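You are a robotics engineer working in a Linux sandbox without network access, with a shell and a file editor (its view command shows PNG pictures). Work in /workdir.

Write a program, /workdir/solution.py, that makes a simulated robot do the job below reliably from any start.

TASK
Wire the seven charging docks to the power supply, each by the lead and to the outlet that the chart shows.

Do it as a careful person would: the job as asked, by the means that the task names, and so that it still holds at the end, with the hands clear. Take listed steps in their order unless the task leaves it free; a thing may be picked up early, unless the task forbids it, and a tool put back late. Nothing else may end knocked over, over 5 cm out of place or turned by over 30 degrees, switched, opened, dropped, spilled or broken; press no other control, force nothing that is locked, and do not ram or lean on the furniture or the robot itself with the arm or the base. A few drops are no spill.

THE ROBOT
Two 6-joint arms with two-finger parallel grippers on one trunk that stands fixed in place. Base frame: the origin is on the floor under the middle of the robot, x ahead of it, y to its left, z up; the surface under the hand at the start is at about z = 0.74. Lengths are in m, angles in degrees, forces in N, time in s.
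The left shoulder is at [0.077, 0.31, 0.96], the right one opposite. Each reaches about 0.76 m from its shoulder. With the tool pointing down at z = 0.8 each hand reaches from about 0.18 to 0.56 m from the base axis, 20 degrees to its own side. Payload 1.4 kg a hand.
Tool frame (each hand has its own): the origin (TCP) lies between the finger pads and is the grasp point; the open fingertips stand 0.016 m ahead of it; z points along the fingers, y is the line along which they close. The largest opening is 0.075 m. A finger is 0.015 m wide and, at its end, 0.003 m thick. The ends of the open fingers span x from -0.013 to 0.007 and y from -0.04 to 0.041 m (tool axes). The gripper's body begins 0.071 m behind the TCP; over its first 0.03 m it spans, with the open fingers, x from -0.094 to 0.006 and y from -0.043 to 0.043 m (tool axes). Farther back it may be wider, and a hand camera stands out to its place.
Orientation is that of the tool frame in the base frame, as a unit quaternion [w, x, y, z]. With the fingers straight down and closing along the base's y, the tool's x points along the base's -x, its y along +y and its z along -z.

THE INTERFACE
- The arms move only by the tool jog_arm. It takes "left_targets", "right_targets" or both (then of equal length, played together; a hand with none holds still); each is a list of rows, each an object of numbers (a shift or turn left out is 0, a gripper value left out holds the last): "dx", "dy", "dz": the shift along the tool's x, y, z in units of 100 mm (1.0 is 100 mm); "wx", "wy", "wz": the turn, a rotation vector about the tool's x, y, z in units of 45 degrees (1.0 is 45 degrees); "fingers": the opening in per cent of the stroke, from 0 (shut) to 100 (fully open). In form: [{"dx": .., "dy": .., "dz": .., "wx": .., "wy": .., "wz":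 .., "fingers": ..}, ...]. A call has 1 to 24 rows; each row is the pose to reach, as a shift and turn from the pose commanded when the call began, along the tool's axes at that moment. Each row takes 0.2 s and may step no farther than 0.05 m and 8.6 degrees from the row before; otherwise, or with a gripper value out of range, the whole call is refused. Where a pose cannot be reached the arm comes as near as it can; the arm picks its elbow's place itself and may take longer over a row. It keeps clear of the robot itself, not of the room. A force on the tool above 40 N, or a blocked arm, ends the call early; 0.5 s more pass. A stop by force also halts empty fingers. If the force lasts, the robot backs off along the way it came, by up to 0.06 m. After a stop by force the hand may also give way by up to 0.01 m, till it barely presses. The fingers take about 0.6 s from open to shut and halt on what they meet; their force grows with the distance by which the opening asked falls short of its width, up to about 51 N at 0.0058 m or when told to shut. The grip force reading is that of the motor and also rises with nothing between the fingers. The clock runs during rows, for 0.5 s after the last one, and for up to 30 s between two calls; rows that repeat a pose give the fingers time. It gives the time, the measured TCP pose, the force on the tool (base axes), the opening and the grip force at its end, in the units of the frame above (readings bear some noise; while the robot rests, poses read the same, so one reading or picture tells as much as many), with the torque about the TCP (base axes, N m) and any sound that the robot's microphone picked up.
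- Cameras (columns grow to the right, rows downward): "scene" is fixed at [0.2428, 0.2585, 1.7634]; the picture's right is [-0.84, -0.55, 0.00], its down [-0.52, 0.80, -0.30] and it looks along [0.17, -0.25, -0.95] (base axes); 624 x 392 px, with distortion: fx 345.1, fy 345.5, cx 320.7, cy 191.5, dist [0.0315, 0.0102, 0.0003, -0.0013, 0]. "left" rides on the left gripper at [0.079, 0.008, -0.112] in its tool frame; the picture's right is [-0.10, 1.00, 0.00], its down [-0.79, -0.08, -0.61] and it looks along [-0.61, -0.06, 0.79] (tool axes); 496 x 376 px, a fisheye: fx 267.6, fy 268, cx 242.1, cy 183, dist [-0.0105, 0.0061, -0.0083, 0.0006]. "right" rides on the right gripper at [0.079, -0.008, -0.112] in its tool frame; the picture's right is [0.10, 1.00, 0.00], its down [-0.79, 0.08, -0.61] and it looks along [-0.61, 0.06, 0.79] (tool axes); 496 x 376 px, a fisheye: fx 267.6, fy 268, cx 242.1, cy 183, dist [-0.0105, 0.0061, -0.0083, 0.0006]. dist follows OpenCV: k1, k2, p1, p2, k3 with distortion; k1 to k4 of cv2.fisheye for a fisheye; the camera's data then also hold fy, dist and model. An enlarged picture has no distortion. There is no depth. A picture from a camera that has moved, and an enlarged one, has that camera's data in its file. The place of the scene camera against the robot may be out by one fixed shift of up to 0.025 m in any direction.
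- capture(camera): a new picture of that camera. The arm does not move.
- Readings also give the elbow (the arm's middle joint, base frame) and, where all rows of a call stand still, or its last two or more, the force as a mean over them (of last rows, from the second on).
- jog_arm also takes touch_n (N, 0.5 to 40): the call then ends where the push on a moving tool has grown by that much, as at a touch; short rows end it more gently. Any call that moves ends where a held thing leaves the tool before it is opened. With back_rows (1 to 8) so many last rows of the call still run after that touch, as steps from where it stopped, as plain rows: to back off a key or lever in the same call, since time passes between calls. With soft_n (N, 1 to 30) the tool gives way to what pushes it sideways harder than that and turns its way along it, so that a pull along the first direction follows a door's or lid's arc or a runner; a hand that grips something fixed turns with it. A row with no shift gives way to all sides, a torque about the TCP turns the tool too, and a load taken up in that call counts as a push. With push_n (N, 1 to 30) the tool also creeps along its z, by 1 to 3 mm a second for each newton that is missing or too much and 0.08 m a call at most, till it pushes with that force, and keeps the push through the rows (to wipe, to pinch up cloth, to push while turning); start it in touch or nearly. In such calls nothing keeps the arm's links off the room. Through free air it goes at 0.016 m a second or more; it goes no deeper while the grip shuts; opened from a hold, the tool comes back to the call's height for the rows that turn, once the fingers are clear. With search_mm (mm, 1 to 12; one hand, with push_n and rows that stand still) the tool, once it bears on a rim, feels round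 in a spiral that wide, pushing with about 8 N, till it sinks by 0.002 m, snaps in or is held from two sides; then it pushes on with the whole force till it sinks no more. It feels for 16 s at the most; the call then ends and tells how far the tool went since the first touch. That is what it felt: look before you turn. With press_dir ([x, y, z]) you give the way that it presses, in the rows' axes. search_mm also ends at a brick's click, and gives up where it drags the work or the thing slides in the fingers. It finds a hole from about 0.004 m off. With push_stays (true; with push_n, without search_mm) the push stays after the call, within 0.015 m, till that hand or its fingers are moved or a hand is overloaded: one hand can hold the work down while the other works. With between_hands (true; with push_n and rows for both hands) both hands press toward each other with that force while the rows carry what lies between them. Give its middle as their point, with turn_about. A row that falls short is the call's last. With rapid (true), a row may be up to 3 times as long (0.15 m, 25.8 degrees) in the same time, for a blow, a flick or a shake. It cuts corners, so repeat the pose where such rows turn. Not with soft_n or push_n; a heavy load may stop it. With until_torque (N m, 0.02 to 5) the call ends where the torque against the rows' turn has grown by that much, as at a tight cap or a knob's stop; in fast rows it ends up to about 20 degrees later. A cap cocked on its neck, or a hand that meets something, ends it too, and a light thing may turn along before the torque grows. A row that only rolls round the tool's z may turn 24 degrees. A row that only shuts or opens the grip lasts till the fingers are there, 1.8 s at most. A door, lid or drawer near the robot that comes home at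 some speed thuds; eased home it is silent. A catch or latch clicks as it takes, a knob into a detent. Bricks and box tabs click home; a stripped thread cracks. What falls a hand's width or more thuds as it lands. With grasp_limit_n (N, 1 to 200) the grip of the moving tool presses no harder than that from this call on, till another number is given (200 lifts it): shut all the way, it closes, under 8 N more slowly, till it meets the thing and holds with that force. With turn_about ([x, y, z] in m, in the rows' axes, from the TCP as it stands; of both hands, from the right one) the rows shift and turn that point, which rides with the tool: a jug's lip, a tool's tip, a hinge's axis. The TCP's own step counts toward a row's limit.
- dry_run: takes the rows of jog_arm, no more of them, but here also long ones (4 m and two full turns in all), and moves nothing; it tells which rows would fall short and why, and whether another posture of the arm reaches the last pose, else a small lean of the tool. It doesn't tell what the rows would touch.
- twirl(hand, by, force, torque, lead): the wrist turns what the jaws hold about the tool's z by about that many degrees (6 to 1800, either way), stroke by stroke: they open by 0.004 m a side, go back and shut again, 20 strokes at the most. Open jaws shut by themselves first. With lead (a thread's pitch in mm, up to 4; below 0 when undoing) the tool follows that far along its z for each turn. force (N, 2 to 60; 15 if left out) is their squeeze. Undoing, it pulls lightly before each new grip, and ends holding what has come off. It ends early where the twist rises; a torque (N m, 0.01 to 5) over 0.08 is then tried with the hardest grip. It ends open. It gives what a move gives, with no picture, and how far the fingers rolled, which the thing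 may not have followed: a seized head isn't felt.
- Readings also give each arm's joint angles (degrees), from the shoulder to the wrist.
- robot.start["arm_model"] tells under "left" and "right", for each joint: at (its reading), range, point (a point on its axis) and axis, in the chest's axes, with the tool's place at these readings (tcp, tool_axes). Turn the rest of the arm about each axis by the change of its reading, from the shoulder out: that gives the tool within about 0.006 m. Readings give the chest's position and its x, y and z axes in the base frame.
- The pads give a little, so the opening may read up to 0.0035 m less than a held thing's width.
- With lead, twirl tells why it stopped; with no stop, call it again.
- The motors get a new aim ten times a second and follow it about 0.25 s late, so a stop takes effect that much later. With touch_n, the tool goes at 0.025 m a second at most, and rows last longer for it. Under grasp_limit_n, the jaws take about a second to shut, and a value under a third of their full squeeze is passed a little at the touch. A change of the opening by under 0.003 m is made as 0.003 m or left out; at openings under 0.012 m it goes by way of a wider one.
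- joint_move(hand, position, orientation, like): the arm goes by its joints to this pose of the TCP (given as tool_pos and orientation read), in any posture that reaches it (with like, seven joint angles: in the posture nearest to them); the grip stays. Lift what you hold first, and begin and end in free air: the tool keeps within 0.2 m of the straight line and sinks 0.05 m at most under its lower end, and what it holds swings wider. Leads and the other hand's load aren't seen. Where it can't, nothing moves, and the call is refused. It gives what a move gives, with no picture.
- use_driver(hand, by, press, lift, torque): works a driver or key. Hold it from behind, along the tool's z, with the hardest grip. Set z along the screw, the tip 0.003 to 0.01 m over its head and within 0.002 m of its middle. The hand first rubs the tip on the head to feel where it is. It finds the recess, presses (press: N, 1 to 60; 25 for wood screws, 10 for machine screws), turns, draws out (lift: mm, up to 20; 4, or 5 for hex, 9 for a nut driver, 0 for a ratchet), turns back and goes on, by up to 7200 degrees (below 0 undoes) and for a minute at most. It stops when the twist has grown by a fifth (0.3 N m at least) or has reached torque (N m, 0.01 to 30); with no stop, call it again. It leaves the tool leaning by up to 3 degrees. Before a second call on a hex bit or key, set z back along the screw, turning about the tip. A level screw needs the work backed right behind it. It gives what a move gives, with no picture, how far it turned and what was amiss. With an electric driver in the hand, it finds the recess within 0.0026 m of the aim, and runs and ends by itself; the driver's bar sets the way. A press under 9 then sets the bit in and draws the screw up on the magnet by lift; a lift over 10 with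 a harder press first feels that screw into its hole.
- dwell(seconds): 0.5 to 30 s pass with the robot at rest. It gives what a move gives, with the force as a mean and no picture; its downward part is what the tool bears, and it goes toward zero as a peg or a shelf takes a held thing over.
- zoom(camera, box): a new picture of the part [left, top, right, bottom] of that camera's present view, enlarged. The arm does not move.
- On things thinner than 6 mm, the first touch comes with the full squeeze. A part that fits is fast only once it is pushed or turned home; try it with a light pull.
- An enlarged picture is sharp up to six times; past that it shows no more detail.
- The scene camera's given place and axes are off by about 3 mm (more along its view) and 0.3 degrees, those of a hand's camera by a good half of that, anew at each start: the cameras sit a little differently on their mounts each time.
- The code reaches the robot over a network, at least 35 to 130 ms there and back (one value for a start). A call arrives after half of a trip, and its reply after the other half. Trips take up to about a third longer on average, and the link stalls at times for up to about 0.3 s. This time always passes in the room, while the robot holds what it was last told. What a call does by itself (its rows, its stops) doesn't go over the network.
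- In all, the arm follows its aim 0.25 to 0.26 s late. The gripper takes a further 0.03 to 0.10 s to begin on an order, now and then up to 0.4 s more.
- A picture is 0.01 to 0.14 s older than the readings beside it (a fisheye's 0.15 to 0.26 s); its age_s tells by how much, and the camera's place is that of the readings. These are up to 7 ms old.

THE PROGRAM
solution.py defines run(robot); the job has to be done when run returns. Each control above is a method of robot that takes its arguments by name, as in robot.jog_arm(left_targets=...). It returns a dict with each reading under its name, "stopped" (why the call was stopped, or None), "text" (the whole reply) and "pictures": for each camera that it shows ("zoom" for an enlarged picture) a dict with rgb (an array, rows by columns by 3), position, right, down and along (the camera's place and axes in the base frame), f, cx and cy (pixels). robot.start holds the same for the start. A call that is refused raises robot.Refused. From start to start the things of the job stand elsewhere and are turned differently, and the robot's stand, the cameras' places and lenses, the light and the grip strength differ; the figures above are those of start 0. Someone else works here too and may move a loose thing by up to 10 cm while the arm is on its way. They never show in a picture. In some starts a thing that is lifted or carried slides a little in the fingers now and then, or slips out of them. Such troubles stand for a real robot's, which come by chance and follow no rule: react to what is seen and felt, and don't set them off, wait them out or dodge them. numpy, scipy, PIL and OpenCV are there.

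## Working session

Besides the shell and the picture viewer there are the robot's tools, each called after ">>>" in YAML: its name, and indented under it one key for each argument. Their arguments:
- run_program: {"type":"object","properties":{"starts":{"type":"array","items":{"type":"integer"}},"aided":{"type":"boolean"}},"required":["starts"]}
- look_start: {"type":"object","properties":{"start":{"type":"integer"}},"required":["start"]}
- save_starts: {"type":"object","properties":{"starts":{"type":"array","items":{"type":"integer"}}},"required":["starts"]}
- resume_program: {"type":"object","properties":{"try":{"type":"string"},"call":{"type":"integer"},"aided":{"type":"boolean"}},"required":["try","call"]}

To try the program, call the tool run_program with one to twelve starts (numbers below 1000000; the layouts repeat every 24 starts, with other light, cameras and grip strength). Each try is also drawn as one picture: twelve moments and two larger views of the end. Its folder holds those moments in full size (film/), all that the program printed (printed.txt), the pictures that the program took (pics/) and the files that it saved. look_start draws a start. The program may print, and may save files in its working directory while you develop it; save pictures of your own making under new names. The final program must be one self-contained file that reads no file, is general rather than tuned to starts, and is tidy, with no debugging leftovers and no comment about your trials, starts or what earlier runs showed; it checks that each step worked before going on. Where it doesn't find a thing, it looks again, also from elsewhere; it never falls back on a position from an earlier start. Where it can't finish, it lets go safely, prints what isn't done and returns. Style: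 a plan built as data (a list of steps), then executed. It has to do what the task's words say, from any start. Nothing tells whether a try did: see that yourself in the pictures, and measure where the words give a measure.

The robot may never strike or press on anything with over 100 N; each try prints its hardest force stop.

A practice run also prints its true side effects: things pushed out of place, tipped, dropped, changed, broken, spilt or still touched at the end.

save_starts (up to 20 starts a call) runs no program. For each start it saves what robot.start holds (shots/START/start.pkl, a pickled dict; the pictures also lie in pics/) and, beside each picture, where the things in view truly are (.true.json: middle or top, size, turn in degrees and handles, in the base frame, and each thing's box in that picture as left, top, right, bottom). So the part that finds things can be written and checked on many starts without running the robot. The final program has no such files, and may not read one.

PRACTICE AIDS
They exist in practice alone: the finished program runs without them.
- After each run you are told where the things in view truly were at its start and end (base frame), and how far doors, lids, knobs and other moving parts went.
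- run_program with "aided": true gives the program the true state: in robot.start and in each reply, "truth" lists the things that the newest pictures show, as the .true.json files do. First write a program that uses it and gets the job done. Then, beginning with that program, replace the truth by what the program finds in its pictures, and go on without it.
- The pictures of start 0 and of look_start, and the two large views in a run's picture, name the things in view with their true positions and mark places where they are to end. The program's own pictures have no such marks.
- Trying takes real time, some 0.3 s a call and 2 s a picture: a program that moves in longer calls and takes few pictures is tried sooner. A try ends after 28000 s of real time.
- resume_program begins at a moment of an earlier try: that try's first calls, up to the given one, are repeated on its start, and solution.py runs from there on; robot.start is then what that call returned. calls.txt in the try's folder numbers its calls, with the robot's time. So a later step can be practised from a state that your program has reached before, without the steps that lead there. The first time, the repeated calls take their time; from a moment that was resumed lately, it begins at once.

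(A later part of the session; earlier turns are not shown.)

```bash
cd /workdir; cat src/e_cell.py src/f_hand.py
```

```text
# ------------------------------------------------------------------- getting to know the place

TILT = 30 * DEG
WIDE = (95, 20, 395, 320)  # a part of the hand camera's picture round the fingers
# The supply, the docks on their riser and the devices in them: front, half width, top.
BLOCKS = np.array([(0, 152, 20), (70, 325, 40), (75, 305, 70), (108, 300, 160)]) * MM


def box_round(middle, reach):
    return np.asarray(middle) + np.array(list(np.ndindex(2, 2, 2))) * 2 * np.asarray(reach) - reach


def clearance(tool, plugged=()):
    """How far the hand stays from the station and the plugs in these sockets; below 0 if it hits."""
    x, y, z = apply(tool, HAND).T[:, :, None]
    gaps = [np.maximum.reduce([BLOCKS[:, 0] - x, np.abs(y) - BLOCKS[:, 1], z - BLOCKS[:, 2]]).min()]
    for socket in plugged:
        face, side, level = SOCKETS[socket]
        gaps.append(np.maximum(face - 2 * HALF - x, np.hypot(y - side, z - level) - RADIUS).min())
    return min(gaps)


def take_bearings(arm, view):
    """Places a view by the sockets it shows and teaches the arm. Returns whether that worked."""
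    prior = view.camera
    if len(arm.sightings) < 5:
        result = recognise_station(view)
    else:
        holes, result = find_holes(view), None
        slack = np.r_[[2 * MM] * 3, [0.6 * DEG] * 3]
        for tolerance in (0.025, 0.008, 0.003):
            which, pixels = pair_up(view, holes, tolerance * view.focal)
            result = fit_camera(view, HOLES[which], pixels, prior, slack) if len(which) >= 2 else None
    if result is None:
        view.camera = prior
        return False
    if len(arm.sightings) == 0:
        arm.errors[:3] = view.camera[:3, 3] - prior[:3, 3]
    arm.learn(view.camera, result[1])
    return True


def park(arm):
    """Lifts a hand out of the other one's way, beside its own shoulder."""
    rest = arm.base @ tool_pose([0.30, arm.side * 0.36, 1.0], 0)
    if np.linalg.norm(arm.tool[:3, 3] - rest[:3, 3]) > 30 * MM:
        lifted = shifted(arm.tool, UP * max(0, rest[2, 3] - 0.1 - arm.tool[2, 3]))
        arm.move(lifted, rest, pace=45 * MM)


def calibrate(arm):
    """Finds the station and looks at it from several postures to learn the arm's errors."""
    for x, y, z in ((0.36, 0.08, 0.92), (0.36, -0.03, 0.92), (0.33, 0.2, 0.92), (0.3, 0.08, 0.95)):
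        arm.move(arm.base @ tool_pose([x, arm.side * y, z], 25 * DEG), pace=45 * MM)
        if take_bearings(arm, arm.look(box=WIDE)):
            break
    else:
        raise Trouble(f"the {arm.name} hand does not find the power supply")
    for x, y, z, tilt, heading in ((-90, 0, 110, 35, -15), (-70, 60, 80, 20, 10), (-80, 150, 90, 35, -15),
                                   (-90, 200, 130, 20, -35), (-130, 120, 150, 10, 0), (-70, 90, 90, 35, 0),
                                   (-60, 20, 80, 30, 0)):
        target = tool_pose(np.array([x, arm.side * y, z]) * MM, tilt * DEG, arm.side * heading * DEG)
        if arm.reaches(target):
            arm.move(target, pace=40 * MM)
            take_bearings(arm, arm.look(box=WIDE))
    if len(arm.sightings) < 5:
        raise Trouble(f"the {arm.name} hand sees too little of the station")


# ------------------------------------------------------------------------- handling one plug

OPENING = 22 * MM
GRIPPED = (12 * MM, 14.4 * MM)  # the opening that is read with a plug's body alone in the fingers
EMPTY = 0.5 * MM  # an opening under this means that the fingers hold nothing
HEEL = np.array([6 * MM, 0, 16 * MM])  # the rear corner of the fingertips, in the tool frame
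CARRY = 80 * MM  # the height at which a plug clears the station's sockets and the other leads
CLEAR = -135 * MM  # plugs this far back lie behind the loops of the leads that are wired
AT_REST = np.r_[4 * MM, 4 * MM, 1.5 * MM, 1e-6, 3 * DEG, 3 * DEG]  # slack of a plug seen before
IN_HAND = np.r_[4 * MM, 2 * MM, 1.5 * MM, 1e-6, 6 * DEG, 2 * DEG]  # slack of a held plug


def holding(tilt=TILT, behind=4 * MM, shallower=0.0, reverse=False):
    """The pose of a held plug in the tool frame, with the fingertips behind its middle."""
    plug = plug_pose(behind + 16 * MM * np.sin(tilt), 0, -11 * MM - shallower, np.pi * reverse)
    return np.linalg.inv(tool_pose([0, 0, 0], tilt)) @ plug


def seated(socket, short=0.0):
    """The pose of a plug in a socket, or this far short of it."""
    return pose(position=SOCKETS[socket] - [HALF + short, 0, 0])


def tool_for(plug, hold):
    return plug @ np.linalg.inv(hold)


def is_firm(arm, hold):
    """Whether the fingers have a plug's body so squarely that it cannot slip under a push."""
    along, _, height = apply(np.linalg.inv(hold), HEEL)
    return -15.5 * MM < along < 1 * MM and height < 0.5 * MM and 12.9 * MM < arm.width < GRIPPED[1]


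def can_insert(arm, socket, hold, elbow=45 * DEG, room=6 * MM):
    tool = tool_for(seated(socket), hold)
    above = shifted(tool, [-42 * MM, 0, CARRY - SOCKETS[socket][2]])
    return clearance(tool) > room and arm.reaches(tool, elbow) and arm.reaches(above, elbow)


def backed_off(arm, tool, rise, back):
    """A pose above this one and behind it, as far as the arm has room for that."""
    forward = unit(np.cross(tool[:3, 1], UP))
    spots = [shifted(tool, UP * rise - forward * back * share) for share in (1, 0.6, 0.3, 0)]
    return next(filter(arm.reaches, spots), spots[-1])


def hover(arm, place, hold, opening):
    """Comes in from behind, under what hangs over a place, and looks at it from close by."""
    tool = tool_for(place, hold)
    arm.move(backed_off(arm, tool, 75 * MM, 40 * MM), opening=opening)
    arm.move(backed_off(arm, tool, 30 * MM, 14 * MM), pace=20 * MM)
    return arm.look(box_round(place[:3, 3] + UP * 5 * MM, [34 * MM, 30 * MM, 17 * MM]))


def close_on(arm, place, hold):
    """Lowers the fingers the last of the way round a plug or a cable, and shuts them."""
    cradle, middle = hold[:3, 3], place[:3, 3]
    arm.move(shifted(tool_for(place, hold), UP * 12 * MM), pace=10 * MM)
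    arm.trim(cradle, middle, place[:3, :2].T, 1 * MM)
    arm.creep(cradle, middle, free=False)
    short = (apply(arm.tool, cradle) - middle)[2]
    if short > 2 * MM:
        arm.creep(cradle, middle - UP * min(short, 5 * MM), free=False)
    say("down", round(short * 1000, 1), (apply(arm.tool, cradle) - middle) * 1000)
    arm.grip(0)


def grasp(arm, colour, plug, hold, sight=UP):
    """Comes down on a plug and closes on it. Returns its pose in the hand.

    The plug may lie higher than was thought, along the line of sight on which it was seen.
    """
    view = hover(arm, plug, hold, OPENING)
    x, y = plug[:2, 3]
    priors = [shifted(plug, sight / sight[2] * rise * MM) for rise in (0, 6, 12)]
    priors += [other for _, other in find_plugs(view, colour, (x - 16 * MM, x + 16 * MM, y - 16 * MM, y + 16 * MM))
               if other[:3, 0] @ plug[:3, 0] > 0.9 and abs((other[:3, 3] - plug[:3, 3]) @ plug[:3, 1]) < 9 * MM]
    fits = [fit_plug(view, colour, prior, AT_REST, 5 * MM) for prior in priors]
    say("hover", *[show(p) + " %.2f" % a for p, a in fits])
    plug, agreement = max(fits, key=lambda fit: fit[1] - 0.01 * fit[0][2, 3] / MM - 0.01 * distance(fit[0], plug) / MM)
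    if agreement < 0.4:
        raise Trouble(f"the {colour} plug is no longer where it was")
    close_on(arm, plug, hold)
    if arm.width > GRIPPED[1]:
        say("too wide", arm.width)
        arm.grip(OPENING - 2 * MM)
        arm.creep(hold[:3, 3], plug[:3, 3] + UP * 3.5 * MM, free=False)
        arm.grip(0)
    say("grip", arm.width)
    if arm.width < GRIPPED[0]:
        raise Trouble(f"the fingers missed the {colour} plug")
    slip = (np.linalg.inv(plug) @ arm.tool @ hold)[:3, 3]
    return hold @ pose(position=-slip * [1, 0, 1])


def grasp_cable(arm, colour, place, hold):
    """Comes down on a cable that lies on the table and closes on it."""
    view = hover(arm, place, hold, 17 * MM)
    own, offsets = lead_masks(view, colour)[0], np.arange(-9, 9.1, 0.5)
    shares = [share_of(view, own, place, range(-6, 7), offset + np.arange(-2.5, 3)) - 0.02 * abs(offset)
              for offset in offsets]
    say("cable", offsets[np.argmax(shares)], round(max(shares), 2))
    if max(shares) < 0.4:
        raise Trouble(f"the {colour} cable is no longer where it was")
    close_on(arm, shifted(place, place[:3, 1] * offsets[np.argmax(shares)] * MM), hold)
    say("grip", arm.width)
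    if arm.width < EMPTY:
        raise Trouble(f"the fingers missed the {colour} cable")


def check_hold(arm, colour, hold, also=()):
    """Measures how the plug sits in the fingers. Returns that and the picture."""
    view = arm.look(np.vstack([apply(arm.tool @ hold, box_round([0, 0, 0], [20 * MM, 16 * MM, 14 * MM])), *also]))
    plug, agreement = fit_plug(view, colour, arm.tool @ hold, IN_HAND)
    say("held", show(tool_pose([0, 0, 0], TILT) @ np.linalg.inv(arm.tool) @ plug), round(agreement, 2), "heel", apply(np.linalg.inv(plug) @ arm.tool, HEEL) * 1000, "expected", apply(np.linalg.inv(hold), HEEL) * 1000, "w", arm.width)
    if arm.width < GRIPPED[0] or agreement < 0.35:
        raise Trouble(f"the {colour} plug sits badly in the fingers")
    return np.linalg.inv(arm.tool) @ plug, view


def haul(arm, colour, *tools, pace=25 * MM):
    """Takes what the hand holds through these poses in stages, feeling for a snagged lead."""
    least = GRIPPED[0] if arm.width > GRIPPED[0] else EMPTY
    for tool in tools:
        for stage in stages(arm.tool, tool, 70 * MM):
            before = arm.tool
            arm.move(stage, pace=pace)
            say("  haul", show(arm.tool @ holding()), "strain %.1f" % (arm.strain / DEG), arm.width)
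            if arm.width < least:
                raise Trouble(f"the {colour} lead slipped out of the fingers")
            if arm.strain > 5 * DEG:
                arm.move(before, free=False)
                raise Trouble(f"the {colour} lead is snagged")


def carry(arm, colour, hold, goal, height):
    """Takes the held plug over to goal at this height."""
    rise = height - (arm.tool @ hold)[2, 3]
    lift = [backed_off(arm, arm.tool, rise, 0.3 * rise)] if rise > 12 * MM else []
    over = [tool_for(shifted(goal, UP * (height - goal[2, 3])), hold)] if height > goal[2, 3] + 8 * MM else []
    haul(arm, colour, *lift, *over, tool_for(goal, hold))


def draw_out(arm, colour, outlet, landing):
    """Lifts a lead by the held plug till it hangs clear of the others, and lays it on top of them.

    The other plug comes down near landing, pointing at the station, and the hand ends near outlet.
    """
    def aloft(x, y, z):
        spots = (tool_pose(np.array([x + ahead, y + arm.side * aside, z]) * MM, tilt * DEG)
                 for aside in range(0, 300, 30) for ahead in (0, 20, 40) for tilt in (30, 45, 60, 75, 90))
        return next(filter(arm.reaches, spots), arm.tool)

    x, y = min(arm.tool[0, 3] / MM, -90), arm.tool[1, 3] / MM
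    back, side = landing / MM
    haul(arm, colour, *(aloft(x, y, z) for z in (130, 250, 360, 460)), aloft(back + 50, side, 460),
         aloft(back + 50, side, 360), aloft(back - 50, side, 260), aloft(-110, (side + outlet / MM) / 2, 130))


def withdraw(arm):
    """Lifts a hand above the leads."""
    rise = 115 * MM - arm.tool[2, 3]
    if rise > 10 * MM:
        arm.move(backed_off(arm, arm.tool, rise, 35 * MM))


def let_go(arm):
    """Opens the fingers a little and lifts them clear."""
    arm.relax()
    arm.grip(OPENING)
    arm.move(backed_off(arm, arm.tool, 36 * MM, 9 * MM), pace=12 * MM, free=False)
    withdraw(arm)


def lay_down(arm, colour, hold, spot):
    far = np.linalg.norm(difference(spot, arm.tool @ hold)[:2]) > 80 * MM
    carry(arm, colour, hold, shifted(spot, UP * 12 * MM), 50 * MM if far else 20 * MM)
    arm.creep(hold[:3, 3], spot[:3, 3] + UP * 1 * MM, free=False)
    let_go(arm)


def tug(arm, colour, hold, spot):
    """Draws a plug by its held cable out from under what lies on it, and trails it to a spot."""
    out = shifted(arm.tool, UP * 10 * MM - (arm.tool @ hold)[:3, 0] * 35 * MM)
    end = shifted(tool_for(spot, hold), UP * 8 * MM)
    way = [out] if arm.reaches(out) and clearance(out) > 0 else []
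    if abs(difference(end, (way or [arm.tool])[0])[:3] @ spot[:3, 1]) > 25 * MM:
        way.append(shifted(end, UP * 25 * MM + spot[:3, 0] * 45 * MM))
    haul(arm, colour, *way, end, pace=15 * MM)
    let_go(arm)


def push(arm, hold, mouth, depth, forces):
    """Pushes the held plug along the socket's axis. Returns how far its tip is from the mouth."""
    tip = apply(hold, TIP)
    arm.press(tool_for(pose(position=mouth - TIP + [depth, 0, 0]), hold), tip, forces)
    say("  push", forces, (apply(arm.tool, tip) - mouth) * 1000, arm.width, arm.sounds)
    return apply(arm.tool, tip) - mouth


def push_home(arm, hold, mouth):
    """Pushes ever harder while the plug stays on the socket's axis. Returns whether it went in."""
    def is_straight(off):
        return np.abs(off[1:]).max() < 5 * MM and is_firm(arm, hold)

    arm.sounds = ""
    for depth, forces, deepest in ((8, (4, 4), 14), (10, (8, 11, 11), 18), (11, (11, 15, 18, 20, 20), 20),
                                   (12, (12, 18, 23, 26, 26), 22)):
        off = push(arm, hold, mouth, depth * MM, forces)
        if "snap" in arm.sounds:
            return True
        if off[0] > deepest * MM or not is_straight(off):
            break
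    off = push(arm, hold, mouth, -10 * MM, (0, 0))
    if off[0] > 0 and is_straight(off):
        push(arm, hold, mouth, 12 * MM, (10, 18, 24, 28, 31, 31))
        return True
    return False


def insert(arm, colour, socket, hold):
    """Lines the held plug up with the socket by sight and pushes it in till it snaps."""
    mouth, across = SOCKETS[socket], np.eye(3)[1:]

    def line_up():
        arm.move(tool_for(seated(socket, 32 * MM), hold), tool_for(seated(socket, 22 * MM), hold), pace=8 * MM)

    def measure():
        measured, view = check_hold(arm, colour, hold, box_round(mouth, [0, 10 * MM, 10 * MM]))
        if not (is_firm(arm, measured) and can_insert(arm, socket, measured, 33 * DEG, 2 * MM)):
            raise Trouble(f"the {colour} plug has shifted in the fingers")
        return measured, view

    carry(arm, colour, hold, seated(socket, 42 * MM), CARRY)
    line_up()
    take_bearings(arm, arm.look(box=WIDE))
    for aside in np.array([(0, 0, 0), (0, 0, -1.5), (0, 0, 1.5), (0, 2, 0), (0, -2, 0)]) * MM:
        hold, view = measure()
        if np.linalg.norm(difference(arm.tool @ hold, seated(socket))[4:]) > 2.5 * DEG:
            line_up()
            hold, view = measure()
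        pixel = find_socket(view, mouth)
        goal = (mouth if pixel is None else view.on_plane(pixel, 0, mouth[0])) + aside
        tip = apply(hold, TIP)
        say("socket", pixel is not None, (goal - mouth) * 1000, "tip", (apply(arm.tool, tip) - goal) * 1000, "bias", arm.bias / DEG, "elbow %d" % (arm.joints[2] / DEG))
        arm.trim(tip, goal, across, 1.5 * MM)
        arm.creep(tip, goal - [3 * MM, 0, 0])
        arm.trim(tip, goal, across)
        say("near", (apply(arm.tool, tip) - goal) * 1000)
        if np.abs(across @ (apply(arm.tool, tip) - goal)).max() < 2 * MM:
            arm.creep(tip, goal + [7 * MM, 0, 0], free=False)
            say("poke", (apply(arm.tool, tip) - goal) * 1000)
            if push_home(arm, hold, goal):
                return
        line_up()
    raise Trouble(f"the {colour} plug does not go into {socket}")


def free_hand(arm):
    """Lays down whatever a hand holds after a step went wrong, and lifts it."""
    x, y, z = arm.tool[:3, 3]
    if EMPTY < arm.width < 16 * MM and z > 5 * MM:
        spots = [tool_pose([min(x, back), y, TABLE + 23 * MM], tilt) for back in (CLEAR, -90 * MM) for tilt in (TILT, 0)]
        down = next(filter(arm.reaches, spots), spots[2])
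        with contextlib.suppress(Trouble):
            arm.move(shifted(arm.tool, [down[0, 3] - x, 0, 0]), down, pace=15 * MM, free=False)
    with contextlib.suppress(Trouble):
        if arm.width < OPENING - 1 * MM or z < 20 * MM:
            let_go(arm)
        withdraw(arm)
```

```bash
cd /workdir; cat src/g_job.py; ls dev; cat dev/build.sh; cat dev/sum.sh; cat dev/seg.sh; ls; ls runs 2>/dev/null | tail
```

```text
# ------------------------------------------------------------------------------------ the job

LEADS = {socket: colour for outlet, colour, dock in CHART for socket in (f"outlet {outlet}", f"{dock} dock")}

# A way to take a plug: to "insert" it at once, to "move" it first, or to "tug" it by its cable.
# The place is what the fingers close on, and the hold is that place in the tool frame.
Grip = collections.namedtuple("Grip", "cost purpose plug arm place hold")


class Job:
    """Knows where the plugs lie and which are in, and carries out the plan's steps."""

    def __init__(self, robot):
        self.arms = {name: Arm(robot, name) for name in ("left", "right")}
        self.arms["left"].partner, self.arms["right"].partner = self.arms["right"], self.arms["left"]
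        self.ready = []  # the arms that know where the station is
        self.lying = {colour: [] for colour in COLOURS}  # loose plugs, the last seen at the end
        self.plugged = set()
        self.tried = []  # the grips made since the last plug went in
        self.overview = None

    def use(self, arm):
        """Gets the other arm out of this one's way."""
        park(arm.partner)
        return arm

    def nearest_arm(self, y):
        if not self.ready:
            raise Trouble("neither hand has found the station")
        return min(self.ready, key=lambda arm: abs(apply(arm.base, [0, arm.side * 0.31, 0])[1] - y))

    def loose_ends(self, colour):
        return 2 - sum(LEADS[socket] == colour for socket in self.plugged)

    # Finding plugs.

    def loose_plugs(self, view, colour, area):
        """The plugs of a lead that a picture shows lying in an area, not those in sockets."""
        eye = view.camera[:3, 3]
        homes = [seated(socket)[:3, 3] for socket in self.plugged if LEADS[socket] == colour]
        found = [(merit, plug) for merit, plug in find_plugs(view, colour, area)
                 if all(np.linalg.norm(np.cross(home - eye, unit(plug[:3, 3] - eye))) > 11 * MM for home in homes)]
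        return [plug for rank, (merit, plug) in enumerate(found[:self.loose_ends(colour)]) if rank == 0 or merit > 1.35]

    def survey(self, y, colours, arm, x=-215 * MM, tilt=0.0):
        """Looks down on the table round y and notes the loose plugs of these colours there."""
        spots = [(hand, tool_pose([x, y * share, 160 * MM], tilt))
                 for share in (1, 0.8, 0.6) for hand in (arm, self.nearest_arm(y))]
        arm, spot = next(((hand, spot) for hand, spot in spots if hand.reaches(spot)), (None, None))
        if arm is None:
            return []
        self.use(arm).move(spot, pace=45 * MM, opening=STROKE)
        area = (x - 85 * MM, 65 * MM, max(y - 170 * MM, -0.42), min(y + 170 * MM, 0.42))
        self.overview = arm.look([(depth, side, TABLE) for depth in area[:2] for side in area[2:]])
        seen = []
        for colour in colours:
            found = self.loose_plugs(self.overview, colour, area)
            others = [plug for plug in self.lying[colour] if all(distance(plug, new) > 25 * MM for new in found)]
            self.lying[colour] = (others + found)[-2:]
            seen += found
        say("survey", arm.name, round(y * 1000), *[c + show(p) for c in colours for p in self.lying[c] if any(p is q for q in seen)])
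        return seen

    def find(self, colour, toward):
        """Looks for the loose plugs of a lead: where they were last, then all over the table."""
        known = [plug[1, 3] for plug in self.lying[colour]] or [toward]
        hint = np.mean([y for y in known if abs(y - known[-1]) < 120 * MM])
        places = [hint] + sorted(np.arange(-300, 301, 120) * MM, key=lambda y: abs(y - hint))
        stances = ((-215 * MM, 0), (-140 * MM, 12 * DEG))
        for y, stance in itertools.product(places, stances):
            seen = self.survey(y, [colour], self.nearest_arm(toward), *stance)
            if seen:
                return seen
        raise Trouble(f"no loose {colour} plug is in sight")

    def inspect(self, arm, colour, plug):
        """Looks down on a plug and its cable from close by. Returns the plugs there and the picture."""
        heading = (heading_of(plug) + np.pi / 2) % np.pi - np.pi / 2
        spots = ((hand, tool_pose(plug[:3, 3] + turn([0, 0, heading * share]) @ [-back * MM, 0, 125 * MM],
                                  tilt * DEG, heading * share))
                 for share in (1, 0.5, 0) for hand in (arm, self.nearest_arm(plug[1, 3]))
                 for back, tilt in ((40, 0), (25, 10), (0, 0), (60, 20), (100, 20)))
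        arm, spot = next(((hand, spot) for hand, spot in spots
                          if clearance(spot, self.plugged) > 10 * MM and hand.reaches(spot)), (None, None))
        if arm is None:
            return [plug], self.overview
        self.use(arm).move(spot, pace=40 * MM, opening=STROKE)
        view = arm.look(np.vstack([box_round(plug[:3, 3], [45 * MM, 65 * MM, 0]), apply(plug, [-120 * MM, 0, 0])]))
        x, y = plug[:2, 3]
        return self.loose_plugs(view, colour, (x - 50 * MM, x + 50 * MM, y - 60 * MM, y + 60 * MM)), view

    # Choosing how to take a plug and where to put it.

    def can_grasp(self, arm, place, hold):
        tools = [shifted(tool_for(place, hold), UP * rise * MM) for rise in (0, 75, 20, 40)]
        return all(clearance(tool, self.plugged) > 1 * MM for tool in tools) and all(map(arm.reaches, tools[:2]))

    def body_grips(self, view, colour, plug, socket):
        """Ways to take a plug by its body, dearer the more other things lie on it or beside it."""
        own, others = lead_masks(view, colour)
        leads = np.maximum(own, others)
        straight = {(arm, tilt): 0.04 * (not can_insert(arm, socket, holding(tilt * DEG), 58 * DEG))
                    for arm in self.ready for tilt in (30, 36, 22, 43) if socket}
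        for behind, reverse in itertools.product((4, 1, 7, -3, -7), (False, True)):
            xs = (np.arange(-9, 12) - behind) * (1 - 2 * reverse)
            near, wide = (max(share_of(view, leads, plug, xs, side * np.arange(10, far)) for side in (-1, 1))
                          for far in (15, 23))
            crowding = (1.3 * share_of(view, others, plug, xs, range(-6, 7), 3) + 0.5 * max(0, wide - 0.45)
                        + 0.4 * share_of(view, others, plug, range(-14, 20), range(-6, 7), 3))
            for arm, tilt, shallow in itertools.product(self.ready, (30, 36, 22, 43, 12, 3), (False, True)):
                hold = holding(tilt * DEG, behind * MM, 3.5 * MM * shallow, reverse)
                cost = (crowding + (0.04 + 0.15 * near if shallow else 0.35 * near) + 0.002 * abs(behind - 4)
                        + 0.002 * abs(tilt - 30) + 0.3 * reverse)
                yield Grip(cost + 0.2, "move", plug, arm, plug, hold)
                if (arm, tilt) in straight and behind > 0 and not reverse:
                    yield Grip(cost + straight[arm, tilt], "insert", plug, arm, plug, hold)

    def cable_grips(self, view, colour, plug):
        """Ways to take a plug's cable where it lies bare on the table."""
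        own, others = lead_masks(view, colour)
        leads, beside = np.maximum(own, others), np.r_[-12:-4, 5:13]
        tugs = sum(grip.purpose == "tug" for grip in self.tried)
        for frame in trace_cable(view, colour, plug, 125 * MM)[5:-1]:
            place = shifted(frame, UP * (TABLE + CABLE - frame[2, 3]))
            cost = (0.27 + 0.08 * tugs + 0.6 * (1 - share_of(view, own, frame, range(-9, 10), [0]))
                    + share_of(view, leads, frame, range(-10, 17), beside) + 0.7 * distance(place, plug) - 0.035)
            for arm, tilt, reverse in itertools.product(self.ready, (3, 20), (False, True)):
                yield Grip(cost + 0.002 * tilt + 0.2 * reverse, "tug", plug, arm, place, holding(tilt * DEG, 0, 0, reverse))

    def choose(self, view, colour, plugs, toward, socket, sure=True):
        """The cheapest grip that an arm can make; plugs that are not surely seen are only tugged."""
        def price(grip):
            gaps = np.array([distance(tool_for(grip.place, grip.hold), tool_for(old.place, old.hold)) for old in self.tried])
            return (grip.cost + 0.5 * np.linalg.norm(grip.plug[:3, 3] - toward)
                    + 0.02 * (grip.arm is not self.nearest_arm(toward[1] if grip.purpose == "insert" else grip.plug[1, 3]))
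                    + np.sum(0.03 * np.exp(-(gaps / (3 * MM)) ** 2) + 0.13 * np.exp(-(gaps / (14 * MM)) ** 2)))

        grips = [grip for plug in plugs for grip in self.cable_grips(view, colour, plug)]
        grips += [grip for plug in plugs if sure for grip in self.body_grips(view, colour, plug, socket)]
        for grip in sorted(grips, key=price):
            if self.can_grasp(grip.arm, grip.place, grip.hold):
                if grip.purpose != "insert" or can_insert(grip.arm, socket, grip.hold):
                    return grip
        raise Trouble(f"no hand can get at the {colour} plug")

    def free_spot(self, arm, plug, hold, wish, socket):
        """A bare place near wish for a held plug, from where it can be taken to its socket."""
        taken = np.any([mask for _, mask in colour_layers(self.overview).values()], axis=0).astype(np.float32)
        room = np.stack(np.broadcast_arrays(np.arange(-24, 27, 3)[:, None], np.arange(-18, 19, 2), 0), axis=-1) * MM
        options = []
        for x, y, heading in itertools.product(range(-155, -45, 15), range(-320, 321, 10), (0, -30, 30, -60, 60, -90, 90)):
            spot = plug_pose(x * MM, y * MM, TABLE + RADIUS, heading * DEG)
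            if distance(spot, plug) > 25 * MM:
                pixels = self.overview.project(apply(spot, room))
                crowd = sample(taken, pixels).mean() + 0.1 * (1 - self.overview.inside(pixels).mean())
                options.append((np.linalg.norm(spot[:2, 3] - wish) + 0.5 * crowd + 0.08 * abs(heading * DEG), spot))
        takers = [(other, holding(tilt * DEG)) for other in self.ready for tilt in (30, 36)
                  if socket is None or can_insert(other, socket, holding(tilt * DEG))]
        fallback = None
        for _, spot in sorted(options, key=lambda option: option[0])[:1500]:
            if self.can_grasp(arm, spot, hold):
                if any(self.can_grasp(other, shifted(spot, [0, -other.side * 20 * MM, 0]), grip) for other, grip in takers):
                    return spot
                fallback = spot if fallback is None else fallback
        if fallback is None:
            raise Trouble("there is no place to lay the plug down")
        return fallback

    def note_move(self, colour, plug, spot=None):
        """Notes that a plug is gone from its place, and where it lies now."""
        self.lying[colour] = [other for other in self.lying[colour] if distance(other, plug) > 20 * MM]
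        self.lying[colour] += [] if spot is None else [spot]

    def take(self, colour, plugs, toward, socket=None):
        """Picks up one of these plugs, or only tugs it free. Returns the grip; None after a tug."""
        rough = min(plugs, key=lambda plug: np.linalg.norm(plug[:3, 3] - toward)
                    + 0.06 * sum(distance(old.plug, plug) < 20 * MM for old in self.tried))
        seen, view = self.inspect(self.nearest_arm((rough[1, 3] + toward[1]) / 2), colour, rough)
        grip = self.choose(view, colour, seen or [rough], toward, socket, bool(seen))
        say("choice", grip.purpose, grip.arm.name, "%.2f" % grip.cost, show(grip.plug), len(seen), "place", show(grip.place), "hold", show(tool_pose([0, 0, 0], TILT) @ grip.hold))
        self.tried.append(grip)
        arm, plug = self.use(grip.arm), grip.plug
        if grip.purpose == "tug":
            hold = grip.hold @ pose(position=[distance(grip.place, plug), 0, RADIUS - CABLE])
            spot = self.free_spot(arm, plug, hold, [min(plug[0, 3] - 40 * MM, CLEAR), plug[1, 3]], socket)
            say("tug", colour, show(spot))
            grasp_cable(arm, colour, grip.place, grip.hold)
            self.note_move(colour, plug, spot)
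            tug(arm, colour, hold, spot)
            return None
        hold = grasp(arm, colour, plug, grip.hold, view.camera[:3, 3] - plug[:3, 3])
        arm.move(backed_off(arm, arm.tool, 12 * MM, 20 * MM), backed_off(arm, arm.tool, 40 * MM, 36 * MM), pace=10 * MM)
        hold, view = check_hold(arm, colour, hold)
        draped = share_of(view, lead_masks(view, colour)[1], arm.tool @ hold, range(-12, 14), range(-5, 6), 6) > 0.06
        fit = grip.purpose == "insert" and not draped and is_firm(arm, hold) and can_insert(arm, socket, hold, 36 * DEG, 3 * MM)
        say("fit", fit, "draped", draped)
        return grip._replace(hold=hold, purpose="insert" if fit else "move")

    def put(self, colour, grip, wish, socket=None):
        spot = self.free_spot(grip.arm, grip.plug, grip.hold, wish, socket)
        say("put", colour, show(spot))
        self.note_move(colour, grip.plug, spot)
        lay_down(grip.arm, colour, grip.hold, spot)

    # The steps of the plan.

    def get_bearings(self, hand):
        """Learns where the station is for one hand, and where the plugs lie on its side."""
        arm = self.use(self.arms[hand])
        calibrate(arm)
        if arm not in self.ready:
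            self.ready.append(arm)
        for y in (70 * MM, 230 * MM):
            self.survey(arm.side * y, COLOURS, arm)

    def pull_back(self, colour):
        """Moves a lead's plugs behind the loops that other leads will make."""
        for _ in range(5):
            plugs = [plug for plug in self.find(colour, 0) if plug[0, 3] > CLEAR + 25 * MM]
            if not plugs:
                return
            grip = self.take(colour, plugs, plugs[0][:3, 3])
            if grip:
                self.put(colour, grip, [CLEAR - 15 * MM, grip.plug[1, 3]])
        raise Trouble(f"the {colour} plugs cannot be pulled back")

    def connect(self, socket):
        """Puts a loose plug of the right lead into a socket."""
        colour, mouth = LEADS[socket], SOCKETS[socket]
        for _ in range(6):
            plugs = self.find(colour, mouth[1])
            buried = self.loose_ends(colour) == 2 and is_overlaid(self.overview, colour, plugs)
            grip = self.take(colour, plugs, mouth, socket)
            if grip is None:
                continue
            wish = grip.plug[:2, 3]
            if buried and is_firm(grip.arm, grip.hold):
                span = next(SOCKETS[other][1] for other in LEADS if LEADS[other] == colour and other != socket) - mouth[1]
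                landing = np.array([CLEAR + 15 * MM, mouth[1] + np.sign(span) * max(abs(span) / 1.5, 100 * MM)])
                say("draw out", landing * 1000)
                draw_out(grip.arm, colour, mouth[1], landing)
                self.lying[colour], wish = [plug_pose(*landing, TABLE + RADIUS, 0)], [-90 * MM, mouth[1]]
            if grip.purpose == "insert":
                break
            self.put(colour, grip, wish, socket)
        else:
            raise Trouble(f"the {colour} plug cannot be brought to {socket}")
        self.note_move(colour, grip.plug, shifted(seated(socket), [CLEAR, 0, 0]))
        insert(grip.arm, colour, socket, grip.hold)
        self.lying[colour].pop()
        self.plugged.add(socket)
        self.tried.clear()
        let_go(grip.arm)

    def shortfalls(self):
        """How far each plug stands out of its socket, as seen from above; None where it is gone."""
        readings, empty = {socket: [] for socket in self.plugged}, set()
        for y in np.array([200, 70, -70, -200]) * MM:
            arm = self.use(self.nearest_arm(y))
            spots = [tool_pose([x * MM, y, 203 * MM], tilt * DEG) for x in (-5, -35, -65) for tilt in (15, 22)]
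            arm.move(next(filter(arm.reaches, spots), spots[-1]), pace=45 * MM, opening=STROKE)
            view = arm.look(box_round([20 * MM, y, 27 * MM], [60 * MM, 150 * MM, 35 * MM]))
            near = [socket for socket in self.plugged if abs(SOCKETS[socket][1] - y) < 135 * MM]
            for socket, short in standing_out(view, near).items():
                own = lead_masks(view, LEADS[socket])[0]
                if short is not None:
                    readings[socket].append(short)
                elif (share_of(view, own, seated(socket), range(-10, 11), range(-4, 5)) < 0.3
                      and find_socket(view, SOCKETS[socket]) is not None):
                    empty.add(socket)
        say("shortfalls", {s: np.round(np.array(r) * 1000, 1).tolist() for s, r in sorted(readings.items())}, empty)
        return {socket: np.mean(shorts) if shorts else None if socket in empty else 0.0
                for socket, shorts in readings.items()}

    def reseat(self, socket, short):
        """Grips a plug that has crept out of its socket and pushes it home again."""
        options = [(arm, holding(tilt * DEG)) for tilt in (30, 36, 22) for arm in self.ready]
        arm, hold = next(((arm, hold) for arm, hold in options if can_insert(arm, socket, hold)), options[0])
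        self.use(arm).move(shifted(tool_for(seated(socket), hold), [-40 * MM, 0, 110 * MM]), pace=40 * MM)
        hold = grasp(arm, LEADS[socket], seated(socket, short), hold)
        if is_firm(arm, hold):
            push_home(arm, hold, SOCKETS[socket])
        let_go(arm)

    def check_all(self):
        """Looks at every socket, and mends what is not right."""
        for last in (False, False, False, True):
            shorts = self.shortfalls()
            self.plugged -= {socket for socket, short in shorts.items() if short is None}
            faults = [socket for socket in SOCKETS if socket not in self.plugged or shorts[socket] > 2 * MM]
            if not faults:
                return
            if last:
                raise Trouble("these may not be right: " + ", ".join(faults))
            for socket in faults:
                self.carry_out(("reseat", socket, shorts[socket]) if socket in self.plugged else ("connect", socket), 2)

    def finish(self):
        for arm in self.arms.values():
            park(arm)

    def carry_out(self, step, attempts):
        """Carries out a step, freeing the hands after each miss. Returns why it failed, or None."""
        for _ in range(attempts):
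            say("=====", step[0], step[1:])
            try:
                return getattr(self, step[0])(*step[1:])
            except (Trouble, self.arms["left"].robot.Refused) as trouble:
                say("TROUBLE", trouble)
                reason = str(trouble)
                for arm in self.ready:
                    free_hand(arm)
        return reason


def standing_out(view, sockets):
    """How far the plugs in these sockets stand out, measured against each other; None if unseen."""
    slack = np.r_[6 * MM, 4 * MM, 0.3 * MM, 1e-6, 2 * DEG, 2 * DEG]
    fits = {socket: fit_plug(view, LEADS[socket], seated(socket), slack, 6 * MM) for socket in sockets}
    seen = [socket for socket in sockets if fits[socket][1] > 0.45]
    shorts = dict.fromkeys(sockets)
    if seen:
        homes = np.array([seated(socket)[:3, 3] for socket in seen])
        pixels = view.project([fits[socket][0][:3, 3] for socket in seen])
        fit_camera(view, homes, pixels, view.camera, np.r_[[2 * MM] * 3, [0.4 * DEG] * 3], 0.6)
        for socket, home, pixel in zip(seen, homes, pixels):
            shorts[socket] = home[0] - view.on_plane(pixel, 2, home[2])[0]
    return shorts


def make_plan():
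    """The steps, each as the name of one of Job's methods and its arguments."""
    plan = [("get_bearings", "left"), ("get_bearings", "right")]
    if MODE == "B":
        plan += [("pull_back", "blue"), ("pull_back", "yellow")]
    for outlet, _, dock in sorted(CHART, key=lambda row: (1, 2, 4, 3, 6, 7, 5).index(row[0])):
        plan += [("connect", f"outlet {outlet}"), ("connect", f"{dock} dock")]
    return plan + [("check_all",), ("finish",)]


def run(robot):
    job = Job(robot)
    for step in make_plan():
        trouble = job.carry_out(step, 1 if step[0] == "check_all" else 5)
        if trouble:
            print("not done:", *step, "-", trouble)


__pycache__
build.sh
cal.pkl
exp1.py
exp2.py
exp3.py
exp4.py
exp5.py
holes0.py
lib0.py
mont.py
off.py
pc.py
seg.sh
sim0.py
sim1.py
sum.sh
t1.py
t10.py
t11.py
t12.py
t13.py
t14.py
t15.py
t16.py
t17.py
t18.py
t19.py
t2.py
t20.py
t21.py
t3.py
t30.py
t31.py
t32.py
t4.py
t5.py
t6.py
t7.py
t8.py
t9.py
tail_rec.py
vw.py
#!/bin/bash
cd /workdir
cat src/[a-z]_*.py dev/tail_rec.py > solution.py
echo "MODE='${1:-A}'" >> solution.py
python3 -m py_compile solution.py
#!/bin/bash
# condensed story of a run
for d in /workdir/runs/$1*; do echo "## $(basename $d) $(grep MODE $d/printed.txt)"; 
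python3 - $d/printed.txt <<'P'
import sys,re
out=[];cur=None
for l in open(sys.argv[1]):
    m=re.match(r"\[c(\d+) v(-?\d+)\] (.*)",l)
    if not m:
        if l.startswith('not done') or 'Error' in l: out.append('\n  '+l.strip())
        continue
    c,v,t=m.groups()
    if t.startswith('====='):
        n=t.split()[1]; a=re.sub(r"[()',]",'',' '.join(t.split()[2:])).replace('outlet ','o').replace(' dock','')
        if n in('get_bearings','finish'): continue
        cur=' %s%s@%s'%({'connect':'','make_room':'room:','set_aside':'aside:'}.get(n,n+':'),a[:12],v)
        if n!='make_room': out.append(cur); cur=None
    else:
        k=None
        if t.startswith('TROUBLE'): k='[v%s %s]'%(v,t[8:].replace('the ','').replace(' plug','')[:40])
        elif t.startswith('put'): k='+put'
        elif t.startswith('socket'): k='.'
        elif t.startswith('tug'): k='+tug'
        elif t.startswith('draw out'): k='+DRAW'
        elif t.startswith('too wide'): k='+wide'
        elif 'pop' in t: k='+POP'
        if k:
            if cur: out.append(cur); cur=None
            out.append(k)
print(''.join(out)[:int(2500)])
P
done
#!/bin/bash
# seg.sh run from to : printed lines between view numbers
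awk -v a=$2 -v b=$3 '{ if (match($0,/ v-?[0-9]+\]/)) { v=substr($0,RSTART+2,RLENGTH-3)+0; if (v>=a && v<=b) print } }' /workdir/runs/$1/printed.txt | grep -v "stop: stopped in row . (.* hand): the arm was blocked;" | sed 's/  */ /g' | cut -c1-${4:-170}
__pycache__
dev
pics
runs
shots
solution.py
src
src_old14
start0
v
014_start6
014_start7
015_start13
015_start2
015_start22
015_start7
016_start13
016_start2
016_start22
016_start7
```

```bash
cd /workdir; dev/sum.sh 016; dev/sum.sh 015; ls runs/016_start7 runs/016_start7/film; cat dev/tail_rec.py
```

```text
## 016_start13 MODE A
 o1@19+DRAW. radio@25. o2@31+DRAW. torch@37. o4@43[v44 right arm was stopped on its way] o4@44[v45 right arm was stopped on its way] o4@45[v46 right arm was stopped on its way] o4@46[v47 right arm was stopped on its way] o4@47[v48 right arm was stopped on its way]
  not done: connect outlet 4 - the right arm was stopped on its way scanner@48[v49 right arm was stopped on its way] scanner@49[v50 right arm was stopped on its way] scanner@50[v51 right arm was stopped on its way] scanner@51[v51 right arm was stopped on its way] scanner@51[v52 right arm was stopped on its way]
  not done: connect scanner dock - the right arm was stopped on its way o3@52+DRAW[v56 blue lead is snagged] o3@56. scrubber@62+put+tug. o6@75. pager@81. o7@87+put. mister@97+put+tug. o5@110+DRAW. battery@116. check_all:@122 o4@126[v127 right arm was stopped on its way] o4@127[v128 right arm was stopped on its way] scanner@128[v129 right arm was stopped on its way] scanner@129[v130 right arm was stopped on its way] o4@134[v135 right arm was stopped on its way] o4@135[v136 right arm was stopped on its way] scanner@136[v137 right arm was stopped on its way] scanner@137[v138 right arm was stopped on its way] o4@142[v143 right arm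 was stopped on its way] o4@143+DRAW[v152 right arm was stopped on its way] scanner@152+tug[v155 white cable is no longer where it was] scanner@155+tug[v161 white is no longer where it was][v165 these may not be right: outlet 4, scanne]
  not done: check_all - these may not be right: outlet 4, scanner dock
## 016_start2 MODE A
 o1@19. radio@25. o2@31. torch@37[v43 green has shifted in fingers] torch@43. o4@49. scanner@55. o3@61+tug. scrubber@70. o6@76+DRAW. pager@82.. o7@89+tug+tug+put+DRAW. mister@105+tug. o5@114+DRAW.. battery@121. check_all:@127
## 016_start22 MODE A
 o1@19+DRAW. radio@25. o2@31. torch@37. o4@43. scanner@49. o3@55+tug+DRAW.. scrubber@65. o6@71+DRAW. pager@77. o7@83+tug+DRAW. mister@92+tug. o5@101. battery@107. check_all:@113
## 016_start7 MODE A
 o1@19. radio@25. o2@31+DRAW. torch@37[v43 green has shifted in fingers] torch@43. o4@49. scanner@55[v59 white sits badly in fingers] scanner@59[v63 white sits badly in fingers] scanner@63+put[v71 white sits badly in fingers] scanner@71. o3@77+DRAW.. scrubber@84. o6@90. pager@96. o7@102+tug+put. mister@115. o5@121. battery@127. check_all:@133
## 015_start13 MODE P
 o7@19. o1@26[v27 red cannot be looked at] o1@27[v28 red cannot be looked at]
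  not done: connect outlet 1 - the red plug cannot be looked at radio@28[v29 red cannot be looked at] radio@29[v30 red cannot be looked at]
  not done: connect radio dock - the red plug cannot be looked at o2@30. torch@37+put. o4@48. scanner@55..[v62 right arm does not reach there] scanner@62[v62 right arm does not reach there]
  not done: connect scanner dock - the right arm does not reach there o3@62. scrubber@69.
## 015_start2 MODE P
 o7@19. o1@26. radio@33. o2@40.. torch@48. o4@55. scanner@62. o3@69[v73 fingers missed blue] o3@73[v76 fingers missed blue]
  not done: connect outlet 3 - the fingers missed the blue plug scrubber@76[v79 fingers missed blue] scrubber@79[v82 fingers missed blue]
  not done: connect scrubber dock - the fingers missed the blue plug
## 015_start22 MODE P
 o7@19[v22 yellow is no longer where it was] o7@22. o1@29. radio@36. o2@43.... torch@53. o4@60. scanner@67. o3@74. scrubber@81[v85 blue slipped out of fingers] scrubber@85.
## 015_start7 MODE P
 o7@19. o1@26.. radio@34. o2@41.. torch@49.. o4@57. scanner@64. o3@71[v74 fingers missed blue] o3@74[v77 fingers missed blue]
  not done: connect outlet 3 - the fingers missed the blue plug scrubber@77[v80 fingers missed blue] scrubber@80.
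runs/016_start7:
calls.txt
film
film.png
log.pkl
pics
printed.txt
solution.py

runs/016_start7/film:
00_0s.png
01_37s.png
02_87s.png
03_131s.png
04_181s.png
05_283s.png
06_391s.png
07_601s.png
08_704s.png
09_825s.png
10_1021s.png
11_1136s.png


# ---- development recorder
import pickle as _pickle, time as _time, traceback as _tb
np.set_printoptions(suppress=True, precision=2, linewidth=170)
_LOG = {"calls": [], "views": []}
class _Rec:
    def __init__(s, robot):
        s.r = robot; s.start = robot.start; s.Refused = robot.Refused
    def __getattr__(s, n):
        def f(**k):
            t = _time.time()
            r = getattr(s.r, n)(**k)
            _LOG["calls"].append((n, k, {a: b for a, b in r.items() if a != "pictures"}, _time.time() - t))
            return r
        return f
_look = Arm.look
def _rec_look(self, *a, **k):
    v = _look(self, *a, **k)
    import sys
    d = dict(hand=self.name, camera0=v.camera.copy(), tool=self.tool, focal=v.focal, centre=v.centre, n=len(_LOG["calls"]), width=self.width,
             tag="/".join(sys._getframe(i).f_code.co_name for i in (3, 2, 1)), view=v)
    for old in _LOG["views"][-8:-7]:
        if "view" in old: old["camera"] = old.pop("view").camera
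    _LOG["views"].append(d)
    return v
Arm.look = _rec_look
def say(*a):
    print(f"[c{len(_LOG['calls'])} v{len(_LOG['views']) - 1}]", *a)
_run = run
def run(robot):
    global MODE
    MODE = MODE[int(round(robot.start["left_tool_pos"][0] * 1e4)) % len(MODE)]
    print("MODE", MODE)
    t = _time.time()
    try:
        _run(_Rec(robot))
    finally:
        for d in _LOG["views"]:
            if "view" in d: d["camera"] = d.pop("view").camera
        _pickle.dump(_LOG, open("log.pkl", "wb"))
        print("real time", round(_time.time() - t), "in calls", round(sum(c[3] for c in _LOG["calls"])))
def show(p):
    return "(%.1f %.1f %.1f h%.1f p%.1f)" % (*(p[:3, 3] * 1000), heading_of(p) / DEG, pitch_of(p) / DEG)
```

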